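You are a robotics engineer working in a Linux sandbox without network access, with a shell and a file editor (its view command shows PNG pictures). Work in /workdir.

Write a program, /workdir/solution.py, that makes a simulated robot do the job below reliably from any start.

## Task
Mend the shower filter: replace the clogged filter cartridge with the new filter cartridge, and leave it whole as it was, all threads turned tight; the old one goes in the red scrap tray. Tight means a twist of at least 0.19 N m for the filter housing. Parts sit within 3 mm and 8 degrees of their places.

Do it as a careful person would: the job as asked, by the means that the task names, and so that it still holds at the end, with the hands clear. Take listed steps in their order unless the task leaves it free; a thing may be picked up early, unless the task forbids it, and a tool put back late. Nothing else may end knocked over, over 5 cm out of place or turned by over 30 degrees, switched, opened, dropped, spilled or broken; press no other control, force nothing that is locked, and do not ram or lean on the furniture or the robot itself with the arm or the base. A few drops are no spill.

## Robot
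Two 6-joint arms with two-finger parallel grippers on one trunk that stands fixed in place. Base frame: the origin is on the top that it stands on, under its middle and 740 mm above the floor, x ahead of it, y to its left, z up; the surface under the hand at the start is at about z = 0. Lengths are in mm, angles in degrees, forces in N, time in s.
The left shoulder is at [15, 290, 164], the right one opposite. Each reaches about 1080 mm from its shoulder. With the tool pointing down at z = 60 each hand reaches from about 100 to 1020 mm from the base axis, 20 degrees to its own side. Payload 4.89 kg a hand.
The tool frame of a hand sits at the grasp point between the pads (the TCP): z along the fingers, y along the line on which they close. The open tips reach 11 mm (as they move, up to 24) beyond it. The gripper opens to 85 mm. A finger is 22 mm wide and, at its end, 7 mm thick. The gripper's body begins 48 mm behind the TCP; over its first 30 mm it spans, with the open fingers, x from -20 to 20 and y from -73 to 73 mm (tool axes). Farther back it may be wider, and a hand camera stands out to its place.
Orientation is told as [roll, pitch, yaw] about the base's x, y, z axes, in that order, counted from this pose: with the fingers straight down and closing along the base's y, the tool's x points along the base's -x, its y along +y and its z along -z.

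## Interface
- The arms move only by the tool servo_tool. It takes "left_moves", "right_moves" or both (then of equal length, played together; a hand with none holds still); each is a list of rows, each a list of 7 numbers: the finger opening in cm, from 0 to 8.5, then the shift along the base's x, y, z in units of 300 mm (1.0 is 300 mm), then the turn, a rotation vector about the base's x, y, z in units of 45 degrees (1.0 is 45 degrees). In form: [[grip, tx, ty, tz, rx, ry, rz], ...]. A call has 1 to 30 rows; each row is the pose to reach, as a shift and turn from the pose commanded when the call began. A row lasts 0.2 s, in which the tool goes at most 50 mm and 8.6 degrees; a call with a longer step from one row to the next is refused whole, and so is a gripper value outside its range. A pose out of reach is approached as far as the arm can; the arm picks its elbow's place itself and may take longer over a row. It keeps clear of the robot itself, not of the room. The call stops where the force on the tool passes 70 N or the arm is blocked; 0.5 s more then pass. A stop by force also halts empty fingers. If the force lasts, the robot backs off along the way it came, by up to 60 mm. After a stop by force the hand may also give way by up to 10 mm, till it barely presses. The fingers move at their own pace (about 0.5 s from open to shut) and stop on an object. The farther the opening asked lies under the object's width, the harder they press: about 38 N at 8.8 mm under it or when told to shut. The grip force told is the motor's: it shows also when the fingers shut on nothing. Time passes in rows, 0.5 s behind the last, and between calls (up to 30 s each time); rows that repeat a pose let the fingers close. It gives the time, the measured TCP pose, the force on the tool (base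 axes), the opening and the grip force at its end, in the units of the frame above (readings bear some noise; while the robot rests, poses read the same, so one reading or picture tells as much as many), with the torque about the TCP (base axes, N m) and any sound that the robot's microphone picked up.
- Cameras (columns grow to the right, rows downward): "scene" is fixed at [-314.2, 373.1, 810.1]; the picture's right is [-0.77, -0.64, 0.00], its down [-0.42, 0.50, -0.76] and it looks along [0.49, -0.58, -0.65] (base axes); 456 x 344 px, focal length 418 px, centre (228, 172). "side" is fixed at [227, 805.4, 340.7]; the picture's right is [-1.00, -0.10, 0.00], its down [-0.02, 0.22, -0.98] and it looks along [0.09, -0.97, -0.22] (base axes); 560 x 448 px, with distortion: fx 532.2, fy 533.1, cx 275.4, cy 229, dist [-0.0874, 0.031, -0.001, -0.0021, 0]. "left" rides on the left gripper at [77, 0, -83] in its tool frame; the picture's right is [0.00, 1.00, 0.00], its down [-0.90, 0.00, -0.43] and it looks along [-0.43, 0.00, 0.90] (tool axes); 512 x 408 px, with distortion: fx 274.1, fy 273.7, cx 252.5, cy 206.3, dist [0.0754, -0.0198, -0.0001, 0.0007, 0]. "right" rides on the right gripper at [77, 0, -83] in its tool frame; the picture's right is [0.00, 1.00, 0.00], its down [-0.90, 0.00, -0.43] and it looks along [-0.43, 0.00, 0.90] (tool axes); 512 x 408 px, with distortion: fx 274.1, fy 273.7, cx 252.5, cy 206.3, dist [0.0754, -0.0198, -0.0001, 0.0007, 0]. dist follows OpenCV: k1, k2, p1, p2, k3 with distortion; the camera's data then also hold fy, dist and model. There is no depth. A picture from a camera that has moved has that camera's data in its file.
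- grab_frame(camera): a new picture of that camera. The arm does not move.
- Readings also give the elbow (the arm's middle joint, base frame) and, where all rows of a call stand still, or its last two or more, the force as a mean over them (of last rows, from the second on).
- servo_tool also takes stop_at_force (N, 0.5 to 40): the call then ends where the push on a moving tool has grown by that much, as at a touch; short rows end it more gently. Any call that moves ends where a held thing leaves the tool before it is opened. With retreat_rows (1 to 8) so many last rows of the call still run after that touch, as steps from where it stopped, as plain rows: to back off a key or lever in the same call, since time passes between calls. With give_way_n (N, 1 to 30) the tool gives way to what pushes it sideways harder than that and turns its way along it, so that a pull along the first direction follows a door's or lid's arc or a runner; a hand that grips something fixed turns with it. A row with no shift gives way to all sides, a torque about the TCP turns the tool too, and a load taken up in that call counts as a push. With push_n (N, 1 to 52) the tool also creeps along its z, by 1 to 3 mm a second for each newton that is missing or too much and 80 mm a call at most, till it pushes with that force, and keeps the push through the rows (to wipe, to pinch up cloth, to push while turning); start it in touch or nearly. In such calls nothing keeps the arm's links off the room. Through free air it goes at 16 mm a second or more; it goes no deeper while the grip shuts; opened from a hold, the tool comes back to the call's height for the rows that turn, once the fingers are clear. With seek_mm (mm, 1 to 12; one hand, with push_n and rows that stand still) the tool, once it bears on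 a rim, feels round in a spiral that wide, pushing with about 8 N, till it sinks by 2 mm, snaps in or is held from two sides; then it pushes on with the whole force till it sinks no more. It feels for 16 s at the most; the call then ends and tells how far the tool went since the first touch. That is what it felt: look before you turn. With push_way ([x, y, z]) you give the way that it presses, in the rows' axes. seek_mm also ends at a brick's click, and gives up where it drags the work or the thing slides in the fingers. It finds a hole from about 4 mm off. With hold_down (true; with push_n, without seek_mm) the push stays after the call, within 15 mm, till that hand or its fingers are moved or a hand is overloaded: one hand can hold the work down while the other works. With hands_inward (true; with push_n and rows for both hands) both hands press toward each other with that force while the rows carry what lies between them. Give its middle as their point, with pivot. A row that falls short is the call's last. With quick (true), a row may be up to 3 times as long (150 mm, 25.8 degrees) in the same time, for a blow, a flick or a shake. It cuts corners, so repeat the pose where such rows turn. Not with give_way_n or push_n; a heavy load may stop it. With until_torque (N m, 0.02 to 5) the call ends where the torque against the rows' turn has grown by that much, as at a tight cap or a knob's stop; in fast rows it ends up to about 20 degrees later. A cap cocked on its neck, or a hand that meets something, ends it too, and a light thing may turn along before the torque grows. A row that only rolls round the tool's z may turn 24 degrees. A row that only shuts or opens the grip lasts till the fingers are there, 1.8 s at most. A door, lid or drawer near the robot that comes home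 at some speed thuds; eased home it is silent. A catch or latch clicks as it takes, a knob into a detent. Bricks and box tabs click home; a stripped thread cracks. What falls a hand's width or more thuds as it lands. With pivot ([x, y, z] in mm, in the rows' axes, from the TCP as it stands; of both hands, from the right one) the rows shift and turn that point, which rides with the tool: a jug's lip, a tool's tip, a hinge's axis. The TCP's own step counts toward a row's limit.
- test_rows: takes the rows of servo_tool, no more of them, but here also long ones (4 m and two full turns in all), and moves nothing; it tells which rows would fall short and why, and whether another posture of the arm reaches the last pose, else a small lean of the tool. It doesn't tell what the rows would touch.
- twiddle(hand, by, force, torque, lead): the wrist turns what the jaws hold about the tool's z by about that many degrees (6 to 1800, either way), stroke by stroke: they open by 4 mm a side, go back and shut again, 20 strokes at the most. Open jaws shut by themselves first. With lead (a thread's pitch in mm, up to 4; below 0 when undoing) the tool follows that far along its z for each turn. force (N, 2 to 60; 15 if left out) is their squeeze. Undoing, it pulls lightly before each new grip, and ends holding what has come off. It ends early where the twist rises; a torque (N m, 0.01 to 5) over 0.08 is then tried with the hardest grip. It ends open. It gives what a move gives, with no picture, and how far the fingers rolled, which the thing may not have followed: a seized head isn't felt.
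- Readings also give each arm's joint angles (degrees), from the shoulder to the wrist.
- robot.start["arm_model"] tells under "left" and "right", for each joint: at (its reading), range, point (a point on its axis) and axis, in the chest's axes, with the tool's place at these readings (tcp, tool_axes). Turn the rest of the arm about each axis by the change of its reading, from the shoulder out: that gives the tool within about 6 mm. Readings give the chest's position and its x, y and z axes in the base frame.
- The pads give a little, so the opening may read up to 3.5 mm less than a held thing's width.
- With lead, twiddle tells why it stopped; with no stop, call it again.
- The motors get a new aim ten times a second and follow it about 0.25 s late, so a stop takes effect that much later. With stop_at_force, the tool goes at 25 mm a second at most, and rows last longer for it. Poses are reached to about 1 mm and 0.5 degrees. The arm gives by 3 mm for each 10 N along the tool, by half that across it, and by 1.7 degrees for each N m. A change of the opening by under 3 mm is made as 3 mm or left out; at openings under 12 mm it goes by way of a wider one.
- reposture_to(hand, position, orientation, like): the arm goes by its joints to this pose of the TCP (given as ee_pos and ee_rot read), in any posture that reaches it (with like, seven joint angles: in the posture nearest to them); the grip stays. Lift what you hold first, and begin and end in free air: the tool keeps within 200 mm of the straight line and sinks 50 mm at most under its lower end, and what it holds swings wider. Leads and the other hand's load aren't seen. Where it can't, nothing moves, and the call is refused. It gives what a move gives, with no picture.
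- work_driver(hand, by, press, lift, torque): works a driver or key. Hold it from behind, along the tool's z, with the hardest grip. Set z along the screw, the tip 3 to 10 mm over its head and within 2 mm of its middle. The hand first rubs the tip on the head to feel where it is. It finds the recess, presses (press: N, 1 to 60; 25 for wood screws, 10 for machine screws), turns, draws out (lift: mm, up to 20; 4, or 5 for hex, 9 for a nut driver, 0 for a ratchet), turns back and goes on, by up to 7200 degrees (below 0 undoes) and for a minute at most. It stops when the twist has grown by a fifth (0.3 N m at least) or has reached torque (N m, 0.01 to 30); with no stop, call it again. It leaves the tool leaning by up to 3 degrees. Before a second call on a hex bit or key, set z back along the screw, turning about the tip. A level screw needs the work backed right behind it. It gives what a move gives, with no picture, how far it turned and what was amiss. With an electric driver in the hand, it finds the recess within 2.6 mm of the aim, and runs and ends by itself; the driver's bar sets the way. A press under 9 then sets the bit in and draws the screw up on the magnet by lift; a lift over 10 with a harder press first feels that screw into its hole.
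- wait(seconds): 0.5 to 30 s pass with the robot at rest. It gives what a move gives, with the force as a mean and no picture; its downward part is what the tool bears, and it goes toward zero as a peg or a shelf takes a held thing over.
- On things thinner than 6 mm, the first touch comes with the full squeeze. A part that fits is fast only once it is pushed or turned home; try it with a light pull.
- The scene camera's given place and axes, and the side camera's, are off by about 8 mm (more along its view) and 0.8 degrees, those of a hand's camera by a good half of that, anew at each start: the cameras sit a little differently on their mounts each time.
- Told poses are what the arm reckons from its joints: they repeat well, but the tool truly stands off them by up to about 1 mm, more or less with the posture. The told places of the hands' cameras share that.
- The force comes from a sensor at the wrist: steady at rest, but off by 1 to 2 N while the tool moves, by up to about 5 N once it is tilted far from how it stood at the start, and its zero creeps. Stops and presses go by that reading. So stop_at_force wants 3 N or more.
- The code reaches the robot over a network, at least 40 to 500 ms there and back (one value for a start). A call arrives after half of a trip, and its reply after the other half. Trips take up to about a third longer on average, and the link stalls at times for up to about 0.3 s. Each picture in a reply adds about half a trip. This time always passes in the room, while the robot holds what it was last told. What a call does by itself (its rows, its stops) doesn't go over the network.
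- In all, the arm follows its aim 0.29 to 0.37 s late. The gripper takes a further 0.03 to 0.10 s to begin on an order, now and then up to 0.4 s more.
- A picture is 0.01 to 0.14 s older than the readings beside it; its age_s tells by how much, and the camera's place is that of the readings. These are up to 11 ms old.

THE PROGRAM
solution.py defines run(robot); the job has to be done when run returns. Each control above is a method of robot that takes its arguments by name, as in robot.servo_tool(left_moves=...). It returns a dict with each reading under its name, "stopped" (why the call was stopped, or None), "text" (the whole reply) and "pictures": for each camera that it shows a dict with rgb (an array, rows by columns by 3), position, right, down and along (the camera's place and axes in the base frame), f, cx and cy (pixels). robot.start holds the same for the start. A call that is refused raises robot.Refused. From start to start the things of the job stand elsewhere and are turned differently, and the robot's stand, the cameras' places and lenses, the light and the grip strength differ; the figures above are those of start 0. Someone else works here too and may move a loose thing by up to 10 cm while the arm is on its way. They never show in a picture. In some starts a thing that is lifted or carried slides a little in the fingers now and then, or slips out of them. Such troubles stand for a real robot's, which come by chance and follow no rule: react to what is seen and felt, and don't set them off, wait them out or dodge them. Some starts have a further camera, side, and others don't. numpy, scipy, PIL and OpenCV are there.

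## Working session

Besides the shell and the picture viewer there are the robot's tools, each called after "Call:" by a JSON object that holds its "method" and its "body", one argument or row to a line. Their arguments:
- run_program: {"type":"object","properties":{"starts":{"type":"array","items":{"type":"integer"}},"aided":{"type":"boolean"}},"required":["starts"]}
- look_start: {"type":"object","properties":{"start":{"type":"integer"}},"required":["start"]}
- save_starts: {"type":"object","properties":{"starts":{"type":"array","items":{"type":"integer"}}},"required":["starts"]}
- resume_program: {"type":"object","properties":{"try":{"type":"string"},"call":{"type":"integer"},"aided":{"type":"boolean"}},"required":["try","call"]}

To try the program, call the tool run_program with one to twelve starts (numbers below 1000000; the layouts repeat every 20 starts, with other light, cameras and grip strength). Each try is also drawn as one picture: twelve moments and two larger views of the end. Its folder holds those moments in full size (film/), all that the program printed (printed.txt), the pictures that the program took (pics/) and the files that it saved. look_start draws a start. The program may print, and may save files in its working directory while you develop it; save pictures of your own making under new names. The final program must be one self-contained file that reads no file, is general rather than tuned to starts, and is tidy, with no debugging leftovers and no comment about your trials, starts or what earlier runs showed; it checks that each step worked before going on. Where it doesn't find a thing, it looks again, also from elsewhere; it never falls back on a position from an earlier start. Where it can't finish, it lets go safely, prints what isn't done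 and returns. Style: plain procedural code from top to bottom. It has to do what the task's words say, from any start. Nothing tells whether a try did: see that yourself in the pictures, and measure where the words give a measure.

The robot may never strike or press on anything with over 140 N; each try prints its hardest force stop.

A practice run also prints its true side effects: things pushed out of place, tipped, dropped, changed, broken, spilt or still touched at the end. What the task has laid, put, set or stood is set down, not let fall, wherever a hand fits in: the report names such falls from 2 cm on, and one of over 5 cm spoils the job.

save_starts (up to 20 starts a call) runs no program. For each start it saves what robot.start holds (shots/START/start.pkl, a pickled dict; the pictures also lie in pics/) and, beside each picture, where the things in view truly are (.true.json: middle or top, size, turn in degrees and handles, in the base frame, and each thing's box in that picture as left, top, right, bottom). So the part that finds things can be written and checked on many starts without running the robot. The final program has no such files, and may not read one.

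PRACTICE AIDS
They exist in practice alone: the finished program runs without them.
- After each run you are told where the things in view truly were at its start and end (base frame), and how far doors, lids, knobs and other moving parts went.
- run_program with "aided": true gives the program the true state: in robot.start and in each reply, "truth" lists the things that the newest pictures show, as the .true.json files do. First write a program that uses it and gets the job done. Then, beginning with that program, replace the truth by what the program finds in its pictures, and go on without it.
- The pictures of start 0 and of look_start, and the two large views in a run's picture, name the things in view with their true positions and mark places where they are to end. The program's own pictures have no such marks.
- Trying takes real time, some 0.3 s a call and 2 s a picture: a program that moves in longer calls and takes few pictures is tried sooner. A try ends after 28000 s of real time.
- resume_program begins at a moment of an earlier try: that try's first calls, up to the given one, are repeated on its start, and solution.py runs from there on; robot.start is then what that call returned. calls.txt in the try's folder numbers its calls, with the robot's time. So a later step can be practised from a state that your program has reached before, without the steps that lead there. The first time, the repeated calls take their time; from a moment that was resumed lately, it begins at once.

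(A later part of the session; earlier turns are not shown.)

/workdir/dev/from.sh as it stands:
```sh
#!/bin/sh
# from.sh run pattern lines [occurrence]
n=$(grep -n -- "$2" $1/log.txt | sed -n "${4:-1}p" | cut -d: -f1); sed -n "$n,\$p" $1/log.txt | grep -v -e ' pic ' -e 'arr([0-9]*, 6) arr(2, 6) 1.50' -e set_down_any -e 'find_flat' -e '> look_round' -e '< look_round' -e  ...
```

Call:
{"method": "run_program", "body": {
  "starts": [56,57,58,59,60,61,62,63,64,65,66,69],
  "aided": true
}}

```text
start 56: the program ran to its end; ended at 1406 s after 734 calls; force stops 0; side effects: none; picture: runs/021_start56/film.png
truly, at the start (base frame, mm): new filter cartridge middle [217.0, -175.0, 40.0], turned 130.0 degrees; strainer cap middle [305.0, -80.0, 128.0], turned -90.0 degrees; filter housing middle [305.0, -80.0, 110.0], turned -90.0 degrees; clogged filter cartridge middle [305.0, -80.0, 90.0], turned -90.0 degrees; scrap top [224.0, 102.0, 4.0], turned -48.0 degrees; leaflet middle [475.0, -103.0, 133.0], turned -85.0 degrees
truly, at the end (base frame, mm): new filter cartridge middle [305.0, -80.0, 90.0], turned 134.0 degrees; strainer cap middle [305.0, -79.0, 128.0], turned -104.0 degrees; filter housing middle [305.0, -80.0, 110.0], turned 61.0 degrees; clogged filter cartridge middle [225.0, 103.0, 44.0], turned -90.0 degrees; scrap top [224.0, 102.0, 4.0], turned -48.0 degrees; red scrap tray middle [224.0, 102.0, 15.0], turned -48.0 degrees
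The filter is mended and tight, and the clogged cartridge is in the tray.

start 57: the program ran to its end; ended at 750 s after 467 calls; force stops 0; side effects: none; picture: runs/021_start57/film.png
truly, at the start (base frame, mm): new filter cartridge middle [366.0, -94.0, 40.0], turned -111.0 degrees; strainer cap middle [355.0, 20.0, 128.0], turned -90.0 degrees; filter housing middle [355.0, 20.0, 110.0], turned -90.0 degrees; clogged filter cartridge middle [355.0, 20.0, 90.0], turned -90.0 degrees; scrap top [226.0, 148.0, 4.0], turned -111.0 degrees; leaflet middle [594.0, 132.0, 133.0], turned -95.0 degrees
truly, at the end (base frame, mm): new filter cartridge middle [355.0, 20.0, 90.0], turned -107.0 degrees; strainer cap middle [355.0, 21.0, 128.0], turned -90.0 degrees; filter housing middle [355.0, 20.0, 110.0], turned -84.0 degrees; clogged filter cartridge middle [218.0, 151.0, 25.0], turned -92.0 degrees; scrap top [226.0, 147.0, 4.0], turned -110.0 degrees; red scrap tray middle [226.0, 147.0, 15.0], turned -110.0 degrees
The filter is mended and tight, and the clogged cartridge is in the tray.

start 58: the program ran to its end; ended at 384 s after 237 calls; force stops 0; side effects: none; picture: runs/021_start58/film.png
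truly, at the start (base frame, mm): new filter cartridge middle [450.0, 16.0, 40.0], turned -56.0 degrees; strainer cap middle [355.0, 70.0, 128.0], turned -90.0 degrees; filter housing middle [355.0, 70.0, 110.0], turned -90.0 degrees; clogged filter cartridge middle [355.0, 70.0, 90.0], turned -90.0 degrees; scrap top [189.0, 197.0, 4.0], turned -76.0 degrees; leaflet middle [639.0, 167.0, 133.0], turned -102.0 degrees
truly, at the end (base frame, mm): new filter cartridge middle [450.0, 16.0, 40.0], turned -56.0 degrees; strainer cap middle [351.0, -91.0, 6.0], turned -90.0 degrees; filter housing middle [229.0, 44.0, 48.0], turned -9.0 degrees; clogged filter cartridge middle [259.0, 82.0, 21.0], turned 60.0 degrees; scrap top [177.0, 201.0, 4.0], turned -81.0 degrees
Stopped: the hand has no way to grip the clogged cartridge. Not done: put the clogged cartridge in the tray; fit the new cartridge, the cap and the housing.

start 59: the program ran to its end; ended at 614 s after 346 calls; force stops 0; side effects: none; picture: runs/021_start59/film.png
truly, at the start (base frame, mm): new filter cartridge middle [186.0, -142.0, 40.0], turned 87.0 degrees; strainer cap middle [305.0, -80.0, 128.0], turned -90.0 degrees; filter housing middle [305.0, -80.0, 110.0], turned -90.0 degrees; clogged filter cartridge middle [305.0, -80.0, 90.0], turned -90.0 degrees; scrap top [284.0, 118.0, 4.0], turned -66.0 degrees; leaflet middle [537.0, 40.0, 133.0], turned -102.0 degrees; red scrap tray middle [284.0, 118.0, 15.0], turned -66.0 degrees
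truly, at the end (base frame, mm): new filter cartridge middle [305.0, -80.0, 90.0], turned 87.0 degrees; strainer cap middle [306.0, -80.0, 128.0], turned -90.0 degrees; filter housing middle [305.0, -80.0, 110.0], turned -83.0 degrees; clogged filter cartridge middle [284.0, 119.0, 44.0], turned -90.0 degrees; scrap top [284.0, 118.0, 4.0], turned -66.0 degrees; red scrap tray middle [284.0, 118.0, 15.0], turned -66.0 degrees
The filter is mended and tight, and the clogged cartridge is in the tray.

start 60: the program ran to its end; ended at 425 s after 269 calls; force stops 0; side effects: sf old was dropped, not set down; picture: runs/021_start60/film.png
truly, at the start (base frame, mm): new filter cartridge middle [103.0, -122.0, 40.0], turned 71.0 degrees; strainer cap middle [255.0, -80.0, 128.0], turned -90.0 degrees; filter housing middle [255.0, -80.0, 110.0], turned -90.0 degrees; clogged filter cartridge middle [255.0, -80.0, 90.0], turned -90.0 degrees; scrap top [215.0, 130.0, 4.0], turned -80.0 degrees; leaflet middle [447.0, -98.0, 133.0], turned -83.0 degrees
truly, at the end (base frame, mm): new filter cartridge middle [103.0, -122.0, 40.0], turned 71.0 degrees; strainer cap middle [350.0, 195.0, 6.0], turned 165.0 degrees; filter housing middle [275.0, -254.0, 48.0], turned -44.0 degrees; clogged filter cartridge middle [331.0, -181.0, 21.0], turned 4.0 degrees; scrap top [215.0, 130.0, 4.0], turned -80.0 degrees; leaflet middle [447.0, -98.0, 133.0], turned -83.0 degrees; lift rod middle [136.0, 1089.0, 51.0], turned -90.0 degrees
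Stopped: the hand has no way to grip the clogged cartridge. Not done: put the clogged cartridge in the tray; fit the new cartridge, the cap and the housing.

start 61: the program ran to its end; ended at 687 s after 510 calls; force stops 0; side effects: none; picture: runs/021_start61/film.png
truly, at the start (base frame, mm): new filter cartridge middle [409.0, -339.0, 40.0], turned -44.0 degrees; strainer cap middle [305.0, -80.0, 128.0], turned -90.0 degrees; filter housing middle [305.0, -80.0, 110.0], turned -90.0 degrees; clogged filter cartridge middle [305.0, -80.0, 90.0], turned -90.0 degrees; scrap top [175.0, 117.0, 4.0], turned -61.0 degrees; leaflet middle [544.0, 43.0, 133.0], turned -103.0 degrees
truly, at the end (base frame, mm): new filter cartridge middle [305.0, -79.0, 90.0], turned -44.0 degrees; strainer cap middle [305.0, -79.0, 128.0], turned -17.0 degrees; filter housing middle [305.0, -80.0, 110.0], turned -84.0 degrees; clogged filter cartridge middle [174.0, 118.0, 44.0], turned -98.0 degrees; scrap top [175.0, 117.0, 4.0], turned -61.0 degrees; red scrap tray middle [175.0, 117.0, 15.0], turned -61.0 degrees
The filter is mended and tight, and the clogged cartridge is in the tray.

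start 62: the program ran to its end; ended at 577 s after 388 calls; force stops 0; side effects: none; picture: runs/021_start62/film.png
truly, at the start (base frame, mm): new filter cartridge middle [319.0, -59.0, 40.0], turned -44.0 degrees; strainer cap middle [355.0, 70.0, 128.0], turned -90.0 degrees; filter housing middle [355.0, 70.0, 110.0], turned -90.0 degrees; clogged filter cartridge middle [355.0, 70.0, 90.0], turned -90.0 degrees; scrap top [304.0, 311.0, 4.0], turned -92.0 degrees; red scrap tray middle [304.0, 311.0, 15.0], turned -92.0 degrees; leaflet middle [625.0, 102.0, 133.0], turned -83.0 degrees
truly, at the end (base frame, mm): new filter cartridge middle [354.0, 70.0, 90.0], turned -44.0 degrees; strainer cap middle [355.0, 70.0, 128.0], turned -91.0 degrees; filter housing middle [355.0, 70.0, 110.0], turned -91.0 degrees; clogged filter cartridge middle [305.0, 312.0, 44.0], turned -90.0 degrees; scrap top [304.0, 311.0, 4.0], turned -92.0 degrees
The filter is mended and tight, and the clogged cartridge is in the tray.

start 63: the program ran to its end; ended at 740 s after 505 calls; force stops 0; side effects: none; picture: runs/021_start63/film.png
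truly, at the start (base frame, mm): new filter cartridge middle [271.0, -70.0, 40.0], turned -120.0 degrees; strainer cap middle [305.0, 70.0, 128.0], turned -90.0 degrees; filter housing middle [305.0, 70.0, 110.0], turned -90.0 degrees; clogged filter cartridge middle [305.0, 70.0, 90.0], turned -90.0 degrees; scrap top [138.0, 242.0, 4.0], turned -71.0 degrees; leaflet middle [548.0, 76.0, 133.0], turned -108.0 degrees
truly, at the end (base frame, mm): new filter cartridge middle [305.0, 69.0, 90.0], turned -114.0 degrees; strainer cap middle [304.0, 69.0, 128.0], turned -98.0 degrees; filter housing middle [305.0, 70.0, 110.0], turned -77.0 degrees; clogged filter cartridge middle [137.0, 245.0, 44.0], turned -91.0 degrees; scrap top [138.0, 242.0, 4.0], turned -71.0 degrees; red scrap tray middle [138.0, 242.0, 15.0], turned -71.0 degrees
The filter is mended and tight, and the clogged cartridge is in the tray.

start 64: the program ran to its end; ended at 284 s after 184 calls; force stops 0; side effects: sf old was dropped, not set down; picture: runs/021_start64/film.png
truly, at the start (base frame, mm): new filter cartridge middle [324.0, 75.0, 40.0], turned -179.0 degrees; strainer cap middle [255.0, 20.0, 128.0], turned -90.0 degrees; filter housing middle [255.0, 20.0, 110.0], turned -90.0 degrees; clogged filter cartridge middle [255.0, 20.0, 90.0], turned -90.0 degrees; scrap top [102.0, 237.0, 4.0], turned -93.0 degrees; leaflet middle [528.0, -33.0, 133.0], turned -97.0 degrees
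truly, at the end (base frame, mm): new filter cartridge middle [324.0, 75.0, 40.0], turned -179.0 degrees; strainer cap middle [261.0, 180.0, 6.0], turned -83.0 degrees; filter housing middle [260.0, -135.0, 48.0], turned 30.0 degrees; clogged filter cartridge middle [196.0, 163.0, 21.0], turned -170.0 degrees; scrap top [102.0, 237.0, 4.0], turned -93.0 degrees; red scrap tray middle [102.0, 237.0, 15.0], turned -93.0 degrees
Stopped: the hand has no way to grip the clogged cartridge. Not done: put the clogged cartridge in the tray; fit the new cartridge, the cap and the housing.

start 65: the program ran to its end; ended at 327 s after 183 calls; force stops 0; side effects: sf old was dropped, not set down; picture: runs/021_start65/film.png
truly, at the start (base frame, mm): new filter cartridge middle [263.0, -197.0, 40.0], turned -101.0 degrees; strainer cap middle [355.0, 20.0, 128.0], turned -90.0 degrees; filter housing middle [355.0, 20.0, 110.0], turned -90.0 degrees; clogged filter cartridge middle [355.0, 20.0, 90.0], turned -90.0 degrees; scrap top [211.0, 188.0, 4.0], turned -54.0 degrees; leaflet middle [600.0, -66.0, 133.0], turned -83.0 degrees
truly, at the end (base frame, mm): new filter cartridge middle [263.0, -197.0, 40.0], turned -101.0 degrees; strainer cap middle [351.0, -135.0, 6.0], turned -105.0 degrees; filter housing middle [223.0, 16.0, 48.0], turned 62.0 degrees; clogged filter cartridge middle [272.0, 17.0, 21.0], turned -4.0 degrees; scrap top [211.0, 188.0, 4.0], turned -54.0 degrees
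Stopped: the hand has no way to grip the clogged cartridge. Not done: put the clogged cartridge in the tray; fit the new cartridge, the cap and the housing.

start 66: the program ran to its end; ended at 559 s after 385 calls; force stops 0; side effects: none; picture: runs/021_start66/film.png
truly, at the start (base frame, mm): new filter cartridge middle [268.0, 32.0, 40.0], turned -94.0 degrees; strainer cap middle [305.0, -80.0, 128.0], turned -90.0 degrees; filter housing middle [305.0, -80.0, 110.0], turned -90.0 degrees; clogged filter cartridge middle [305.0, -80.0, 90.0], turned -90.0 degrees; scrap top [356.0, 186.0, 4.0], turned -84.0 degrees; leaflet middle [544.0, -178.0, 133.0], turned -72.0 degrees; red scrap tray middle [356.0, 186.0, 15.0], turned -84.0 degrees
truly, at the end (base frame, mm): new filter cartridge middle [305.0, -79.0, 90.0], turned -82.0 degrees; strainer cap middle [305.0, -80.0, 128.0], turned -90.0 degrees; filter housing middle [305.0, -80.0, 110.0], turned -82.0 degrees; clogged filter cartridge middle [356.0, 188.0, 44.0], turned -90.0 degrees; scrap top [356.0, 186.0, 4.0], turned -84.0 degrees; red scrap tray middle [356.0, 186.0, 15.0], turned -84.0 degrees
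The filter is mended and tight, and the clogged cartridge is in the tray.

start 69: the program ran to its end; ended at 1030 s after 657 calls; force stops 0; side effects: none; picture: runs/021_start69/film.png
truly, at the start (base frame, mm): new filter cartridge middle [156.0, -261.0, 40.0], turned -34.0 degrees; filter housing middle [255.0, -30.0, 110.0], turned -90.0 degrees; clogged filter cartridge middle [255.0, -30.0, 90.0], turned -90.0 degrees; scrap top [136.0, 223.0, 4.0], turned -102.0 degrees; leaflet middle [519.0, 7.0, 133.0], turned -102.0 degrees
truly, at the end (base frame, mm): new filter cartridge middle [256.0, -30.0, 90.0], turned -38.0 degrees; filter housing middle [255.0, -30.0, 110.0], turned -167.0 degrees; clogged filter cartridge middle [138.0, 226.0, 44.0], turned -93.0 degrees; scrap top [136.0, 223.0, 4.0], turned -102.0 degrees; red scrap tray middle [136.0, 223.0, 15.0], turned -102.0 degrees
The filter is mended and tight, and the clogged cartridge is in the tray.
```

```bash
cd /workdir; python3 dev/sum.py 'runs/021*'; for s in 58 60 64 65; do echo == $s; tail -22 runs/021_start$s/log.txt | cut -c1-260; done
```

```text
runs/021_start56 1404.8 s: cal err [-0.2 0.5 0. ] | search new 0.85 err [ 1.4 0.5 -0.6] tilt 5/0 | T:hou |  157.3 c70 INJECT slip ('housing', False) 0.01 [170.3 -74.8 239.8 0.2 140.9] |  158.8 c71 SOUND ['heard: thud'] |  161.6 c73 < put -> False  | search housing 0.31 err [ -0.4 10.4 -23.3] tilt 95/47 | search housing 0.55 err [ 0.2 -0.1 -1.4] tilt 51/47 | T:str |  269.4 c125 INJECT slip ('strainer cap', True) 0.01 [306. -80.7 179.1 -0.2 -89.1] |  273.7 c128 < put -> False  | T:str | T:clo | T:new |  446.5 c231 < take -> False  | search new 0.74 err [ 1.9 -1.9 -1.4] tilt 5/0 | T:new | search housing 0.23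 err [20. -9.5 -0. ] tilt 88/91 | search housing 0.61 err [0.1 0.9 1. ] tilt 91/91 | T:str | slant 30.00 |  636.8 c348 < take -> False  | search strainer 0.94 err [-0.8 -0.4 -0.8] tilt 1/0 | search housing 0.26 err [18.6 -6.2 -4.4] tilt 90/91 | search housing 0.64 err [-0.3 0.8 0.7] tilt 92/91 | T:str | search housing 0.19 err [ 20.5 -13. 1.2] tilt 90/91 | search housing 0.18 err [24.4 -2. 3.6] tilt 94/91 | search housing 0.18 err [24.4 -2. 3.6] tilt 94/91 | search housing 0.54 err [0.2 3.2 3.1] tilt 97/91 | search housing 0.52 err [-0.6 0.7 0.4] tilt 93/91 | T:hou | slant -35.00 | lie [ 50.5 -14.3 120.8] err [ 0.1 -0.4 0.5] 86/87 | T:hou | slant 75.00 | lie [-56.2 26.8 -75. ] err [-0.5 -0.6 1.2] 0/2 | high 2.04 | T:hou | 1081.7 c572 STOP servo_tool {} stopped in row 7 (right hand): the held thing left the tool; the commanded pose is now the measured one [169.2, -73.2, 199.7] [0.5, 0.4, 0. | 1081.7 c572 SOUND ['heard: thud'] | 1081.7 c572 < put -> False  | search housing 0.40 err [-1.2 -0.5 -0.5] tilt 91/91 | search housing 0.54 err [-0.3 -0.1 0.4] tilt 91/91 | T:hou | slant 75.00 | lie [-55.6 26.9 -74.8] err [ 0.3 -0.3 1.5] 0/0 | T:hou | tq -0.19

runs/021_start57 750.2 s: cal err [-0.1 0.8 0. ] | search new 0.78 err [-5.7 -2.4 -0.1] tilt 11/0 | search new 0.97 err [1.1 1.2 0.8] tilt 3/0 | T:hou | T:str |  228.4 c131 INJECT slip ('strainer cap', False) 0.73 [395.5 179.5 158. -0.1 0.1] |  229.6 c132 SOUND ['heard: thud'] |  231.8 c134 < put -> False  | search strainer 0.92 err [ 0.2 1.8 -1.2] tilt 1/0 | T:clo |  278.1 c166 INJECT slip ('clogged cartridge', True) 0.44 [299.7 77.8 190.2 -0.3 164.9] |  281.5 c169 < put -> False  | search clogged 0.71 err [ 0.5 1.3 -1.3] tilt 89/90 | search clogged 0.81 err [-0. 0.6 -0.8] tilt 90/90 | T:clo | lie [-46.2 11.4 -90.3] err [ 0.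 -0.3 -1.1] 90/91 |  384.8 c233 < inspect -> False  |  384.8 c233 < put -> False cpu 1.1 | search clogged 0.76 err [ 7.6 -0.6 -1.7] tilt 90/90 | search clogged 0.87 err [ 7.4 -1.2 -0.4] tilt 91/90 | T:clo | lie [45.8 12.8 90. ] err [ 6.9 -0.7 -0.1] 90/91 | T:new | high 22.30 | T:str | T:hou | tq -0.21

runs/021_start58 384.2 s: cal err [-0.7 0.2 0. ] | search new 0.81 err [-0.9 0.6 -1.2] tilt 2/0 | T:hou |  118.8 c64 STOP servo_tool {} stopped in row 4 (right hand): the held thing left the tool; the commanded pose is now the measured one [353.2, 69.9, 239.7] [0.1, -0.1, 0.3 |  118.8 c64 < put -> False  | T:hou | T:str |  267.2 c163 INJECT slip ('strainer cap', False) 0.94 [350.4 -90.1 152.3 0. 165.2] |  268.3 c164 SOUND ['heard: thud'] |  270.3 c166 < put -> False  | search strainer 0.92 err [-0.7 -0.2 -1.2] tilt 1/0 | T:clo |  318.3 c198 STOP servo_tool {} stopped in row 6 (right hand): the held thing left the tool; the commanded pose is now the measured one [224.7, 169.1, 189.5] [-0.3, -0.1,  |  318.3 c198 < put -> False  | search clogged 0.68 err [-0.8 -0.1 -3.5] tilt 90/90 | search clogged 0.82 err [-0.9 0. -0.4] tilt 90/90 | T:clo

runs/021_start59 613.3 s: cal err [0.4 0.2 0. ] | search new 0.86 err [ 3.9 0.5 -0.2] tilt 6/0 | search new 0.96 err [2.4 2. 1.5] tilt 5/0 | T:hou |  191.0 c89 INJECT slip ('housing', True) 0.7 [211.5 -44.8 239.5 -0.1 185.8] |  192.4 c90 SOUND ['heard: thud'] |  194.9 c92 < put -> False  | search housing 0.69 err [-0.1 0.5 -1.3] tilt 1/0 | T:str |  255.9 c128 INJECT slip ('strainer cap', False) 0.97 [ 305.1 -240.9 151.6 -0.1 165.1] |  257.2 c129 SOUND ['heard: thud'] |  259.7 c131 < put -> False  | search strainer 0.91 err [ 0.1 -0.4 -1.1] tilt 0/0 | T:clo | T:new | T:str | T:hou | tq -0.2

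runs/021_start60 424.6 s: cal err [0.4 1.2 0. ] | search new 0.81 err [-2.7 3.7 -1.5] tilt 6/0 | search new 0.96 err [ 1.8 -0.3 0.7] tilt 5/0 | T:hou |  167.1 c90 INJECT slip ('housing', True) 0.01 [255.7 -79.6 239.5 0.1 190.2] |  168.1 c91 SOUND ['heard: thud'] |  170.0 c93 < put -> False  | T:hou | T:str | T:clo |  358.0 c227 INJECT slip ('clogged cartridge', True) 0.01 [255.4 -75.6 189.8 0.3 0. ] |  359.1 c228 SOUND ['heard: thud'] |  360.9 c230 < put -> False  | search clogged 0.73 err [ 0.2 1.1 -2.2] tilt 90/90 | search clogged 0.84 err [ 0.7 0.8 -1. ] tilt 90/90 | T:clo

runs/021_start61 687.1 s: cal err [0.1 0.5 0. ] | search new 0.74 err [ 2.3 -2. -1.6] tilt 3/0 | T:hou | T:str |  176.8 c103 INJECT slip ('strainer cap', True) 0.23 [ 304.5 -115.7 179.8 -0.1 0. ] |  178.0 c104 SOUND ['heard: thud'] |  180.1 c106 < put -> False  | search strainer 0.93 err [ 0.4 -0.2 -1.4] tilt 1/0 | T:clo |  224.4 c138 INJECT slip ('clogged cartridge', True) 0.78 [204. 74.7 189.7 0.1 164.9] |  225.5 c139 SOUND ['heard: thud'] |  227.7 c141 < put -> False  | search clogged 0.85 err [ 0.2 0.4 -1.5] tilt 1/0 | T:clo | T:new | T:str | slant 30.00 | lie [ -7.7 25.4 -29.9] err [ 0.1 -0.5 0.2] 0/1 | T:str |  423.0 c307 < take -> False  | search strainer 0.94 err [ 0.6 -0.9 -1.7] tilt 0/0 | T:str | slant 30.00 | lie [ -7.5 26. -29.9] err [-0.5 0.5 -0.2] 0/1 | T:str | T:hou | tq -0.19

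runs/021_start62 577.3 s: cal err [ 1. -0.6 0. ] | search new 0.80 err [ 0.5 -0.5 -0.9] tilt 0/0 | T:hou |  124.4 c69 INJECT slip ('housing', False) 0.95 [230.2 75. 201.3 0.2 225.3] |  125.5 c70 SOUND ['heard: thud'] |  127.7 c72 < put -> False  | search housing 0.69 err [ 2.9 1.3 -1.1] tilt 2/0 | T:str | T:clo | T:new |  273.1 c181 INJECT slip ('new cartridge', False) 0.0 [319.8 -60.2 189.5 0.3 0. ] |  274.2 c182 SOUND ['heard: thud'] |  276.1 c184 < put -> False  | search new 0.79 err [ 0.7 -0.7 -1.8] tilt 0/0 | T:new | T:str |  365.2 c250 < take -> False  | search strainer 0.92 err [ 0.3 -0.2 -1.1] tilt 2/0 | T:str | high 5.86 | T:hou | tq -0.17

runs/021_start63 740.0 s: cal err [-0. 0.2 0. ] | search new 0.80 err [-0.3 -0.3 -0.8] tilt 1/0 | T:hou |  118.1 c65 INJECT slip ('housing', True) 0.19 [279.1 71.2 240.1 0.1 202.2] |  121.0 c68 < put -> False  | search housing 0.35 err [-0.5 -0.4 -1.7] tilt 91/91 | search housing 0.56 err [-0.2 0. 0.6] tilt 91/91 | T:str |  215.4 c124 INJECT slip ('strainer cap', False) 0.49 [170.4 74.9 165. -0.2 -75. ] |  216.4 c125 SOUND ['heard: thud'] |  218.3 c127 < put -> False  | search strainer 0.94 err [-0.5 -0.2 -0.7] tilt 2/0 | T:clo | T:new |  306.2 c196 STOP servo_tool {} stopped in row 5 (right hand): the held thing left the tool; the commanded pose is now the measured one [271.0, -70.0, 156.0] [-0.1, -0.4,  |  306.2 c196 < put -> False  | search new 0.77 err [ 0.8 -1.9 -1.3] tilt 4/0 | T:new |  349.0 c227 STOP servo_tool {} stopped in row 5 (right hand): the held thing left the tool; the commanded pose is now the measured one [268.6, -61.1, 151.4] [0.3, -0.6, - |  349.0 c227 < put -> False  | search new 0.81 err [ 0.1 0.1 -0.7] tilt 0/0 | T:new | T:str | T:hou | lie [58.9 12.1 89.9] err [-0.1 -0.5 1.6] 90/91 | T:hou | slant -35.00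 | lie [33.3 59.3 35.3] err [-0.2 -1.1 0.2] 1/1 | T:hou |  582.7 c408 < take -> False  | search housing 0.73 err [-0.7 -0.7 -0.7] tilt 1/0 | T:hou | tq -0.22

runs/021_start64 283.9 s: cal err [-0.2 0.5 0. ] | search new 0.77 err [-0.5 0.2 -1.3] tilt 2/0 | T:hou | T:str |  169.5 c107 INJECT slip ('strainer cap', False) 0.42 [260.2 180. 167.5 -0.1 -0.3] |  170.5 c108 SOUND ['heard: thud'] |  172.4 c110 < put -> False  | search strainer 0.93 err [-0.9 0. -1. ] tilt 1/0 | T:clo |  213.4 c142 INJECT slip ('clogged cartridge', True) 0.3 [210.4 85.5 190.2 -0.4 165.1] |  216.3 c145 < put -> False  | search clogged 0.75 err [-0.5 0.3 -0.8] tilt 89/90 | search clogged 0.83 err [-0.2 0.2 -0.6] tilt 90/90 | T:clo

runs/021_start65 326.9 s: cal err [-0.5 -0.6 0. ] | search new 0.82 err [-1.2 -0.5 -0.6] tilt 1/0 | T:hou | high 2.30 | T:str | T:clo |  251.5 c141 INJECT slip ('clogged cartridge', True) 0.27 [314. 65.6 190.2 -0.1 -0.1] |  252.8 c142 SOUND ['heard: thud'] |  255.2 c144 < put -> False  | search clogged 0.61 err [-1.8 0.1 -0.6] tilt 89/90 | search clogged 0.79 err [-1.6 0.2 -0.2] tilt 91/90 | T:clo

runs/021_start66 558.7 s: cal err [0.1 0.5 0. ] | search new 0.80 err [-0. 1.1 -0.8] tilt 0/0 | T:hou | high 2.60 | T:str |  171.9 c107 INJECT slip ('strainer cap', False) 0.78 [ 304.8 -239.7 157.4 -0.4 0.1] |  172.9 c108 SOUND ['heard: thud'] |  174.8 c110 < put -> False  | search strainer 0.91 err [-0.1 0.4 -1.2] tilt 1/0 | T:clo | T:new |  258.7 c175 < take -> False  | search new 0.80 err [-0.4 0.6 -0.9] tilt 1/0 | T:new |  301.0 c206 INJECT slip ('new cartridge', False) 0.0 [319.7 35.7 190.2 0. 149.7] |  302.1 c207 SOUND ['heard: thud'] |  304.0 c209 < put -> False  | search new 0.80 err [-1. 1.1 -1.3] tilt 1/0 | T:new | T:str | T:hou | tq -0.2

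runs/021_start69 1029.8 s: cal err [ 0. -0.4 0. ] | search new 0.76 err [ 0.4 -3.8 0.4] tilt 7/0 | search new 0.92 err [-0.4 2.6 1.1] tilt 4/0 | T:hou |  165.4 c89 STOP servo_tool {} stopped in row 5 (right hand): the held thing left the tool; the commanded pose is now the measured one [125.2, -90.1, 239.8] [0.5, -0.2, 0. |  165.4 c89 SOUND ['heard: thud'] |  165.4 c89 < put -> False  | search housing 0.40 err [32.6 8.4 -2. ] tilt 89/91 | search housing 0.56 err [-0. -1. 0.2] tilt 91/91 | T:str |  255.9 c141 INJECT slip ('strainer cap', True) 0.94 [316. 111.3 179.7 0. -75. ] |  259.0 c144 < put -> False  | search strainer 0.92 err [-0.7 -0.7 0.4] tilt 2/0 | T:clo | search housing 0.34 err [25.4 15.7 0.4] tilt 95/91 | search housing 0.55 err [-0.1 -0.9 -0.2] tilt 91/91 | T:new | slant 30.00 | lie [-22.9 54.3 -29.9] err [ 0.1 0.3 -2.6] 0/0 | search housing 0.38 err [26.1 14.5 -1.2] tilt 91/91 | search housing 0.52 err [-0.1 -1. -0.2] tilt 91/91 | T:new | search housing 0.37 err [32.6 8.6 -0.4] tilt 90/91 | search housing 0.54 err [ 0.1 -1. 0.1] tilt 91/91 | T:str | search housing 0.35 err [13.2 7.6 1.7] tilt 92/91 | search housing 0.59 err [-0.2 -1.1 0.2] tilt 91/91 | T:hou |  728.1 c459 INJECT slip ('housing', False) 0.46 [176.2 -32.3 180.4 -0.2 79. ] |  729.2 c460 SOUND ['heard: thud'] |  731.2 c462 < put -> False  | search housing 0.50 err [-0.8 -0.9 -0.3] tilt 91/91 | search housing 0.59 err [ 0.2 -1.1 1.2] tilt 92/91 | T:hou | lie [-58.7 11.5 -90.3] err [ 0. -0.2 2. ] 90/90 | T:hou | slant -35.00 | lie [33. 59.6 35.1] err [ 0.5 -1.7 0.3] 0/1 | T:hou | tq -0.22

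== 58
 319.6 c199   > look_round 
 327.6 c204     pic 31 [ 229.8 -169.8  419.6] [0.1, 0.2, 0.0]
 332.7 c209     pic 32 [230.  109.5 420.9] [0.0, -0.3, 0.4]
 332.7 c209     = find_flat 2v scrap tray [187.5 197.5 -76. ] 115 arr(9,) -> [175.  202.5 -81. ]  
 332.7 c209     = best_match 1v strainer cap arr(553, 6) arr(2, 6) 1.50 -> ([349.97 -91.44   0.     0.     0.     1.  ], 0.93) err [-1.  -0.4  0.5] tilt 0/0 
 332.7 c209     = best_match 1v new cartridge arr(553, 6) arr(2, 6) 1.50 -> ([447.54  14.91   0.     0.     0.     1.  ], 0.74) err [-2.5 -1.1  0. ] tilt 0/0 
 332.7 c209     = best_match 1v housing arr(553, 6) arr(2, 6) 1.50 -> ([228.31  43.26   0.     0.     0.     1.  ], 0.70) err [-0.7 -0.7  0. ] tilt 0/0 
 341.7 c214     pic 33 [399.5 -30.  419.9] [0.1, 0.1, 170.2]
 341.7 c214     = best_match 3v clogged cartridge arr(156, 6) arr(6, 6) 1.50 -> ([359.66  69.    70.33   0.01   0.03   1.  ], 0.10) err [100.9 -11.9  89.3] tilt 2/90 
 341.7 c214     = best_match 3v clogged cartridge arr(20, 6) arr(6, 6) 0.50 -> ([223.53 101.85  17.6    0.87  -0.5   -0.  ], 0.68) err [-0.8 -0.1 -3.5] tilt 90/90 
 341.7 c214     = loose_match 3v clogged cartridge arr(6675, 6) -> ([223.53 101.85  17.6    0.87  -0.5   -0.  ], 0.68) err [-0.8 -0.1 -3.5] tilt 90/90 cpu 4.2
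 352.9 c219     pic 34 [214.3  74.3 200.6] [0.0, 0.2, -170.9]
 359.1 c224     pic 35 [250.9 125.7 200.1] [0.1, 0.1, 99.2]
 365.4 c229     pic 36 [302.5  89.4 200.7] [0.1, 0.0, 9.0]
 371.6 c234     pic 37 [265.5  37.4 199.7] [0.1, 0.2, -80.7]
 371.6 c234     = best_match 4v clogged cartridge arr(20, 6) arr(6, 6) 0.50 -> ([223.41 101.96  20.67   0.87  -0.5   -0.  ], 0.82) err [-0.9  0.  -0.4] tilt 90/90 cpu 1.3
 371.6 c234     = loose_match 4v clogged cartridge arr(24786, 6) -> ([223.41 101.96  20.67   0.87  -0.5   -0.  ], 0.82) err [-0.9  0.  -0.4] tilt 90/90 cpu 7.9
 371.6 c234   < look_round  -> None filter  [354.3  70.2   0. ] ; leaflet [543.5 185.5 -12. ] ; scrap t [175.  202.5 -81. ] ; new car [449.2  16.    0. ] err [-0.8 -0.   0. ] tilt 0/0; housing [228.2  44.6   0. ] err [-0.8  0.6  0. ] tilt 0/0; straine [350.2 -
 371.6 c234   > take  clogged cartridge
 381.1 c235 > set_down_anywhere 
 381.1 c235 < set_down_anywhere  -> None  
 384.2 c237 end
== 60
 366.5 c236     pic 36 [ 229.9 -169.3  419.7] [-0.1, -0.1, 0.0]
 371.6 c241     pic 37 [230.8 109.9 419.8] [-0.2, 0.3, -0.1]
 371.6 c241     = find_flat 2v scrap tray [215.  132.5 -80. ] 115 arr(9,) -> [215.  132.5 -80. ]  
 371.6 c241     = best_match 1v strainer cap arr(553, 6) arr(2, 6) 1.50 -> ([350.07 196.64   0.     0.     0.     1.  ], 0.89) err [0.1 1.6 0.5] tilt 0/0 
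 371.6 c241     = best_match 1v new cartridge arr(553, 6) arr(2, 6) 1.50 -> ([ 102.9  -120.67    0.      0.      0.      1.  ], 0.87) err [-0.1  1.3  0. ] tilt 0/0 
 371.6 c241     = best_match 1v housing arr(553, 6) arr(2, 6) 1.50 -> ([ 275.75 -252.97    0.      0.      0.      1.  ], 0.74) err [0.8 1.  0. ] tilt 0/0 
 371.6 c241     = best_match 1v housing arr(553, 6) arr(2, 6) 1.50 -> ([ 274.82 -251.05    0.      0.      0.      1.  ], 0.51) err [-0.2  3.   0. ] tilt 0/0 
 380.8 c246     pic 38 [399.3 -30.1 420. ] [0.2, 0.1, 170.3]
 380.8 c246     = best_match 3v clogged cartridge arr(156, 6) arr(6, 6) 1.50 -> ([255.1  -77.99  66.55  -0.02   0.01   1.  ], 0.09) err [-76.9 103.5  85.5] tilt 2/90 
 380.8 c246     = best_match 3v clogged cartridge arr(20, 6) arr(6, 6) 0.50 -> ([ 333.79 -219.83   18.96   -0.06    1.     -0.  ], 0.73) err [ 0.2  1.1 -2.2] tilt 90/90 
 380.8 c246     = loose_match 3v clogged cartridge arr(8459, 6) -> ([ 333.79 -219.83   18.96   -0.06    1.     -0.  ], 0.73) err [ 0.2  1.1 -2.2] tilt 90/90 cpu 4.4
 391.7 c251     pic 39 [ 289.7 -160.3  200. ] [-0.1, -0.3, 155.1]
 397.9 c256     pic 40 [ 350.2 -139.1  200. ] [-0.2, 0.0, 65.3]
 404.1 c261     pic 41 [ 371.9 -199.3  200.6] [0.0, 0.2, -25.2]
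 410.0 c266     pic 42 [ 312.4 -221.1  200.4] [-0.1, -0.2, -114.9]
 410.0 c266     = best_match 4v clogged cartridge arr(20, 6) arr(6, 6) 0.50 -> ([ 334.31 -220.07   19.92   -0.06    1.      0.  ], 0.84) err [ 0.7  0.8 -1. ] tilt 90/90 cpu 1.2
 410.0 c266     = loose_match 4v clogged cartridge arr(31318, 6) -> ([ 334.31 -220.07   19.92   -0.06    1.      0.  ], 0.84) err [ 0.7  0.8 -1. ] tilt 90/90 cpu 9.9
 410.0 c266   < look_round  -> None filter  [255.4 -78.8   0.1] ; leaflet [ 351.  -108.5    7. ] ; scrap t [215.  132.5 -80. ] ; new car [ 103.3 -121.3    0. ] err [0.3 0.7 0. ] tilt 0/0; housing [ 275.3 -239.2    0. ] err [ 0.3 14.8  0. ] tilt 0/0; straine [3
 410.0 c266   > take  clogged cartridge
 421.9 c267 > set_down_anywhere 
 421.9 c267 < set_down_anywhere  -> None  
 424.6 c269 end
== 64
 217.4 c146   > look_round 
 225.4 c151     pic 23 [ 230.9 -169.5  419.9] [-0.2, 0.2, -0.2]
 230.3 c156     pic 24 [231.  110.2 420.5] [0.3, 0.0, -0.2]
 230.3 c156     = find_flat 2v scrap tray [105.  237.5  86. ] 115 arr(9,) -> [105.  237.5  87. ]  
 230.3 c156     = best_match 1v strainer cap arr(553, 6) arr(2, 6) 1.50 -> ([259.9  179.52   0.     0.     0.     1.  ], 0.92) err [-1.1 -0.5  0.5] tilt 0/0 
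 230.3 c156     = best_match 1v new cartridge arr(553, 6) arr(2, 6) 1.50 -> ([322.31  74.45   0.     0.     0.     1.  ], 0.67) err [-1.7 -0.6  0. ] tilt 0/0 
 230.3 c156     = best_match 1v housing arr(553, 6) arr(2, 6) 1.50 -> ([ 258.65 -134.29    0.      0.      0.      1.  ], 0.73) err [-1.4  0.7  0. ] tilt 0/0 
 239.0 c161     pic 25 [399.9 -30.2 420.2] [0.0, 0.0, 169.8]
 239.0 c161     = best_match 3v clogged cartridge arr(156, 6) arr(6, 6) 1.50 -> ([255.05  16.2   73.62   0.    -0.03   1.  ], 0.14) err [  59.1 -147.9   92.6] tilt 2/90 
 239.0 c161     = best_match 3v clogged cartridge arr(20, 6) arr(6, 6) 0.50 -> ([202.81 124.    19.53  -0.18   0.98   0.02], 0.75) err [-0.5  0.3 -0.8] tilt 89/90 
 239.0 c161     = loose_match 3v clogged cartridge arr(11751, 6) -> ([202.81 124.    19.53  -0.18   0.98   0.02], 0.75) err [-0.5  0.3 -0.8] tilt 89/90 cpu 4.8
 250.8 c166     pic 26 [153.6 148.2 200.7] [-0.2, -0.2, -161.1]
 256.7 c171     pic 27 [180.2 205.2 199.3] [-0.3, 0.0, 109.2]
 262.9 c176     pic 28 [238.1 178.3 200. ] [-0.1, 0.2, 19.2]
 269.0 c181     pic 29 [209.6 120.9 199.8] [-0.4, -0.3, -71.0]
 269.0 c181     = best_match 4v clogged cartridge arr(20, 6) arr(6, 6) 0.50 -> ([202.89 123.89  20.58  -0.18   0.98  -0.  ], 0.83) err [-0.2  0.2 -0.6] tilt 90/90 cpu 1.2
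 269.0 c181     = loose_match 4v clogged cartridge arr(33383, 6) -> ([202.89 123.89  20.58  -0.18   0.98  -0.  ], 0.83) err [-0.2  0.2 -0.6] tilt 90/90 cpu 10.1
 269.0 c181   < look_round  -> None filter  [254.8  20.5  -0. ] ; leaflet [431.5 -17.5  -8. ] ; scrap t [105.  237.5  87. ] ; new car [322.9  75.2   0. ] err [-1.1  0.2  0. ] tilt 0/0; housing [ 259.3 -134.2    0. ] err [-0.7  0.8  0. ] tilt 0/0; straine [260.
 269.0 c181   > take  clogged cartridge
 281.0 c182 > set_down_anywhere 
 281.0 c182 < set_down_anywhere  -> None  
 283.9 c184 end
== 65
 256.6 c145   > look_round 
 262.6 c150     pic 24 [ 230.3 -169.7  420.2] [0.0, 0.1, 0.4]
 269.0 c155     pic 25 [230.  109.7 420. ] [0.0, 0.1, -0.1]
 269.0 c155     = find_flat 2v scrap tray [210. 190. -54.] 115 arr(9,) -> [210. 190. -54.]  
 269.0 c155     = best_match 1v strainer cap arr(553, 6) arr(2, 6) 1.50 -> ([ 349.43 -135.14    0.      0.      0.      1.  ], 0.93) err [-1.6 -0.1  0.5] tilt 0/0 
 269.0 c155     = best_match 1v new cartridge arr(553, 6) arr(2, 6) 1.50 -> ([ 262.14 -196.98    0.      0.      0.      1.  ], 0.93) err [-0.9  0.   0. ] tilt 0/0 
 269.0 c155     = best_match 1v housing arr(553, 6) arr(2, 6) 1.50 -> ([223.02  16.     0.     0.     0.     1.  ], 0.72) err [ 0. -0.  0.] tilt 0/0 
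 279.3 c160     pic 26 [400.1 -29.5 420.6] [0.1, 0.0, 170.3]
 279.3 c160     = best_match 3v clogged cartridge arr(156, 6) arr(6, 6) 1.50 -> ([357.34  17.43  60.36  -0.02  -0.01   1.  ], 0.03) err [84.5  0.1 79.4] tilt 1/90 
 279.3 c160     = best_match 3v clogged cartridge arr(20, 6) arr(6, 6) 0.50 -> ([273.17  57.02  19.99  -0.07  -1.     0.01], 0.61) err [-1.8  0.1 -0.6] tilt 89/90 
 279.3 c160     = loose_match 3v clogged cartridge arr(4908, 6) -> ([273.17  57.02  19.99  -0.07  -1.     0.01], 0.61) err [-1.8  0.1 -0.6] tilt 89/90 cpu 4.0
 291.4 c165     pic 27 [225.8  14.6 199.3] [0.0, -0.2, -176.6]
 298.7 c170     pic 28 [268.1  62.1 200.5] [-0.1, -0.1, 93.4]
 306.1 c175     pic 29 [314.9  20.1 199.4] [-0.3, 0.3, 3.2]
 313.5 c180     pic 30 [273.  -28.  200.3] [0.0, -0.1, -86.8]
 313.5 c180     = best_match 4v clogged cartridge arr(20, 6) arr(6, 6) 0.50 -> ([273.83  57.05  21.21  -0.09  -1.    -0.01], 0.79) err [-1.6  0.2 -0.2] tilt 91/90 cpu 1.0
 313.5 c180     = loose_match 4v clogged cartridge arr(19863, 6) -> ([273.83  57.05  21.21  -0.09  -1.    -0.01], 0.79) err [-1.6  0.2 -0.2] tilt 91/90 cpu 7.5
 313.5 c180   < look_round  -> None filter  [354.5  19.4  -0.1] ; leaflet [505. -77.   7.] ; scrap t [210. 190. -54.] ; new car [ 261.9 -197.2    0. ] err [-1.1 -0.2  0. ] tilt 0/0; housing [229.4  14.2   0. ] err [ 6.4 -1.8  0. ] tilt 0/0; straine [ 350.5 -13
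 313.5 c180   > take  clogged cartridge
 323.6 c181 > set_down_anywhere 
 323.6 c181 < set_down_anywhere  -> None  
 326.9 c183 end
```

```bash
cd /workdir; sh dev/from.sh runs/021_start57 "take  new" 34 | cut -c1-250; echo; sh dev/from.sh runs/021_start62 "take  strainer" 30 3| cut -c1-250;  echo; sh dev/from.sh runs/021_start61 "take  strainer" 70 2| cut -c1-250
```

```text
c306 > take new
c308 = plan_grasp new -> ([366.1 -93.1 76. 0. -30. ], 0.00) 
c313 = bm 1v new 1 -> ([365.71 -93.25 0. 0. 0. 1. ], 0.82) err [-0.3 0.8 0. ] tilt 0/0 
c317 = bm 1v new 1 -> ([365.87 -93.17 0. 0. 0. 1. ], 0.72) err [-0.1 0.8 0. ] tilt 0/0 
c319 = close_on new 0.00 -> True at [366.5 -94. 76. -0.3 -30.2] op 41.2
c319 < take -> True 
c319 > put filter
c320 = plan_put filter -> ([354.9 20.8 50. ], -30.20) 
c324 = check_lie view -> None [ 1.4 76. 0.3]err [-1. 0.7 0.1] tilt 0/1 pitch 0.0 
c327 STOP {'stop_at_force': 4} row 11 (right hand): the force on the tool changed by as much as was asked; the commanded pose now [356.1, 20.5, 148.4]
c327 = lower [355.9 20.3 126.1 0. -30.2] -> 22.30 at [356.1 20.5 148.4 -0.3 -30.2] op 41.2
c330 = open_up -> None at [356.3 22.2 126. -0.2 -27.6] op 66.0
c335 = bm 2v new 1 -> ([355.76 20.77 49.21 0. 0. 1. ], 0.75) err [-0.2 0.8 -0.8] tilt 0/0 
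c335 < inspect -> True 
c335 < put -> True cpu 1.1
c345 < transfer -> None cpu 2.6
c345 > transfer cap filter
c345 > take cap
c347 = plan_grasp cap -> ([395.2 181.8 24. 0. 0. ], 0.00) 
c352 = bm 1v cap 1 -> ([394.86 181.29 0. 0. 0. 1. ], 0.96) err [-0.1 1.3 0.5] tilt 0/0 
c356 = bm 1v cap 1 -> ([394.93 181.23 0. 0. 0. 1. ], 0.96) err [-0.1 1.2 0.5] tilt 0/0 
c358 = close_on cap 0.00 -> True at [395.2 181.6 24.3 -0.3 0. ] op 40.8
c358 < take -> True 
c358 > put filter
c359 = plan_put filter -> ([354.9 20.8 122. ], 0.00) 
c363 = check_lie view -> None [ 0.4 24.3 0.3]err [ 0.6 0.1 -0.1] tilt 0/0 pitch 0.0 
c367 STOP {'stop_at_force': 4} row 6 [355.6, 21.1, 146.0] [-1.0, 0.0, 1.3] [0.0, -0.13, -0.01]
c367 = lower [355.3 20.8 146.4 0. 0. ] -> -0.41 at [355.6 21.1 146. 0. 0. ] op 42.0
c369 = open_up -> None at [355.2 21. 146. -0.2 0. ] op 62.4
c374 = bm 2v cap 1 -> ([355.36 21.69 121.3 -0.03 -0.01 1. ], 0.93) err [ 0.2 0.7 -0.2] tilt 2/0 
c374 < inspect -> True 
c374 < put -> True 
c384 < transfer -> None cpu 2.0
c384 > transfer housing filter

c265 > take cap
c267 = plan_grasp cap -> ([387.5 -39.1 24. 0. 90. ], 0.00) 
c272 = bm 1v cap 1 -> ([387.58 -39.24 0. 0. 0. 1. ], 0.97) err [ 0.6 -0.2 0.5] tilt 0/0 
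c276 = bm 1v cap 1 -> ([387.62 -39.66 0. 0. 0. 1. ], 0.94) err [ 0.6 -0.7 0.5] tilt 0/0 
c278 = close_on cap 0.00 -> True at [388.1 -39.9 24.4 0.1 90.4] op 40.9
c278 < take -> True 
c278 > put filter
c279 = plan_put filter -> ([356. 69.4 122. ], 90.40) 
c283 = check_lie view -> None [-0.3 24.4 -0.1]err [ 1.1 -1.2 -0.3] tilt 0/1 pitch 0.0 
c287 STOP {'stop_at_force': 4} row 4 [356.2, 69.6, 152.3] [-0.4, 0.5, 0.2] [-0.07, -0.05, 0.01]
c287 = lower [356. 69.2 146.4 0. 90.4] -> 5.86 at [356.2 69.6 152.3 0. 90.3] op 41.6
c289 = open_up -> None at [355.2 68.7 145.9 -0.2 90.3] op 62.4
c294 = bm 2v cap 1 -> ([355.7 69.81 121.3 -0.01 -0.01 1. ], 0.95) err [ 0.6 -0.3 -0.2] tilt 1/0 
c294 < inspect -> True 
c294 < put -> True 
c304 < transfer -> None cpu 8.3
c304 > transfer housing filter
c304 > take housing
c306 = plan_grasp housing -> ([231.2 75.6 76. 0. 0. ], 0.00) 
c311 = bm 1v housing 1 -> ([230.7 74.56 0. 0. 0. 1. ], 0.66) err [ 1.7 -0.4 0. ] tilt 0/0 
c315 = bm 1v housing 1 -> ([230.05 74.46 0. 0. 0. 1. ], 0.58) err [ 1. -0.5 0. ] tilt 0/0 
c317 = close_on housing 0.00 -> True at [230. 74.7 76.1 0.1 0.3] op 54.8
c317 < take -> True 
c317 > put filter
c318 = plan_put filter -> ([356. 69.4 71. ], 209.80) 
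c322 = check_lie view -> None [-0.2 76.1 -0.1]err [1. 0.1 0.1] tilt 0/1 pitch 0.0 
c326 STOP {'stop_at_force': 4} row 7 [356.2, 69.7, 147.5] [-0.1, 0.1, 0.8] [0.02, 0.02, 0.02]
c326 = lower [356.1 69.5 147.2 0. 209.8] -> 0.35 at [356.2 69.7 147.5 0. 209.5] op 54.8
c328 = open_up -> None at [356.2 69.7 147.5 0. 209.5] op 76.6
c333 = bm 2v housing 1 -> ([357.04 69.54 70.88 -0.02 -0. 1. ], 0.71) err [ 1.3 -0.7 -0.1] tilt 1/0 

c234 > take cap
c260 = plan_grasp cap -> ([ 240.5 -253.1 26.5 30. 0. ], 30.00) 
c265 = bm 1v cap 1 -> ([ 233.66 -252.2 0. 0. 0. 1. ], 0.96) err [-0.3 0.8 0.5] tilt 0/0 
c269 = bm 1v cap 1 -> ([ 233.72 -252.08 0. 0. 0. 1. ], 0.96) err [-0.3 0.9 0.5] tilt 0/0 
c271 = close_on cap 30.00 -> True at [ 239.7 -252.3 25.9 29.9 0.1] op 40.0
c271 < take -> True 
c271 > put table
c272 = plan_put table -> ([ 305. -240. 0.], -14.90) 
c276 = check_lie view -> None [ -7.7 25.4 -29.9]err [ 0.1 -0.5 0.2] tilt 0/1 pitch 30.0 
c280 STOP {'stop_at_force': 4} row 7 [310.5, -241.8, 25.5] [-0.1, -0.9, -0.3] [0.17, -0.03, -0.1]
c280 = lower [ 310.8 -241.5 26.5 30. -14.9] -> -0.98 at [ 310.5 -241.8 25.5 30.2 -15. ] op 40.0
c281 = open_up -> None at [ 310.5 -241.8 25.5 30.2 -15. ] op 62.4
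c286 = bm 2v cap 1 -> ([ 304.42 -239.52 -0.21 -0.01 -0.01 1. ], 0.97) err [0.3 0.4 0.3] tilt 1/0 
c286 < inspect -> True 
c286 < put -> True 
c296 > take cap
c298 = plan_grasp cap -> ([ 304.3 -239.7 24. 0. 0. ], 0.00) 
c303 = bm 1v cap 1 -> ([ 304.04 -239.51 0. 0. 0. 1. ], 0.96) err [0. 0.5 0.5] tilt 0/0 
c307 = bm 1v cap 1 -> ([ 307.49 -270.9 0. 0. 0. 1. ], 0.00) err [77.5 -7.9 0.5] tilt 0/0 
c307 < take -> False 
c322 = bm 3v cap 0.50 -> ([ 230.61 -263.93 -2.23 0. 0.01 1. ], 0.94) err [ 0.6 -0.9 -1.7] tilt 0/0 
c322 = loose_match 3v cap -> ([ 230.61 -263.93 -2.23 0. 0.01 1. ], 0.94) err [ 0.6 -0.9 -1.7] tilt 0/0 cpu 2.7
c322 > take cap
c352 = plan_grasp cap -> ([ 227.6 -258.7 26.5 30. 120. ], 30.00) 
c357 = bm 1v cap 1 -> ([ 229.95 -263.08 0. 0. 0. 1. ], 0.97) err [-0. -0.1 0.5] tilt 0/0 
c361 = bm 1v cap 1 -> ([ 229.61 -262.87 0. 0. 0. 1. ], 0.92) err [-0.4 0.1 0.5] tilt 0/0 
c363 = close_on cap 30.00 -> True at [ 226.6 -257.2 26.3 29.9 120. ] op 40.4
c363 < take -> True 
c363 > put table
c364 = plan_put table -> ([ 305. -240. 0.], 120.00) 
c368 = check_lie view -> None [ -7.5 26. -29.9]err [-0.5 0.5 -0.2] tilt 0/1 pitch 30.0 
c372 STOP {'stop_at_force': 4} row 6 [301.8, -234.7, 25.7] [-2.2, 0.3, 0.8] [-0.07, -0.2, 0.12]
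c372 = lower [ 301.8 -234.4 26.5 30. 120. ] -> -0.78 at [ 301.8 -234.7 25.7 30. 120.2] op 40.4
c373 = open_up -> None at [ 301.8 -234.7 25.7 30. 120.2] op 61.6
c378 = bm 2v cap 1 -> ([ 304.87 -240.02 0.34 0.05 -0.06 1. ], 0.95) err [0.2 0.6 0.8] tilt 4/0 
c378 < inspect -> True 
c378 < put -> True 
c388 > take cap
c390 = plan_grasp cap -> ([ 305.3 -240.6 24. 0. -0. ], 0.00) 
c395 = bm 1v cap 1 -> ([ 305.08 -240.53 0. 0. 0. 1. ], 0.96) err [0.1 0.5 0.5] tilt 0/0 
c399 = bm 1v cap 1 -> ([ 305.23 -240.32 0. 0. 0. 1. ], 0.94) err [0.2 0.7 0.5] tilt 0/0 
c401 = close_on cap 0.00 -> True at [ 305.3 -240.3 23.8 0.4 0. ] op 40.4
c401 < take -> True 
c401 > put filter
c402 = plan_put filter -> ([305.1 -79.5 122. ], 14.90) 
c406 = check_lie view -> None [-0.1 23.8 -0.4]err [-0.6 0.5 -0.4] tilt 0/0 pitch 0.0 
c410 STOP {'stop_at_force': 4} row 6 [304.9, -78.8, 145.5] [-0.1, 0.0, 1.0] [-0.01, -0.05, 0.01]
c410 = lower [305.1 -79.6 145.9 0. 14.9] -> -0.45 at [304.9 -78.8 145.5 -0.1 14.9] op 42.0
c412 = open_up -> None at [305.3 -78.8 145.5 0.3 14.9] op 62.4
c417 = bm 2v cap 1 -> ([306.17 -77.95 120.81 -0.04 -0.01 1. ], 0.95) err [ 0.9 1. -0.7] tilt 2/0 
c417 < inspect -> True 
c417 < put -> True 
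c427 < transfer -> None cpu 13.1
c427 > transfer housing filter
c427 > take housing
c429 = plan_grasp housing -> ([169.2 -75.8 76. 0. 15. ], 0.00) 
c434 = bm 1v housing 1 -> ([169.25 -75.94 0. 0. 0. 1. ], 0.69) err [0.2 0.1 0. ] tilt 0/0 
c438 = bm 1v housing 1 -> ([168.98 -75.53 0. 0. 0. 1. ], 0.60) err [-0. 0.5 0. ] tilt 0/0 
c440 = close_on housing 0.00 -> True at [169.2 -75.7 76.2 0.3 14.9] op 55.6
c440 < take -> True 
c440 > put filter
c441 = plan_put filter -> ([305.1 -79.5 71. ], -135.90) 
c445 = check_lie view -> None [-0.2 76.2 -0.3]err [ 0.6 -0.6 -0.4] tilt 0/1 pitch 0.0 
c449 STOP {'stop_at_force': 4} row 7 [304.9, -80.2, 147.4] [-0.7, -0.5, 1.4] [-0.03, -0.08, 0.03]
c449 = lower [ 305.1 -79.6 147.4 0. -135.9] -> 0.05 at [ 304.9 -80.2 147.4 -0.2 -136.1] op 55.6
c451 = open_up -> None at [ 304.9 -80.2 147.3 -0.1 -136.1] op 76.4
c456 = bm 2v housing 1 -> ([302.87 -80.45 70.71 0.02 0.01 1. ], 0.71) err [-1. 0. -0.3] tilt 1/0 
c456 < inspect -> True 
c456 < put -> True cpu 1.4
c466 < transfer -> None cpu 2.8
```

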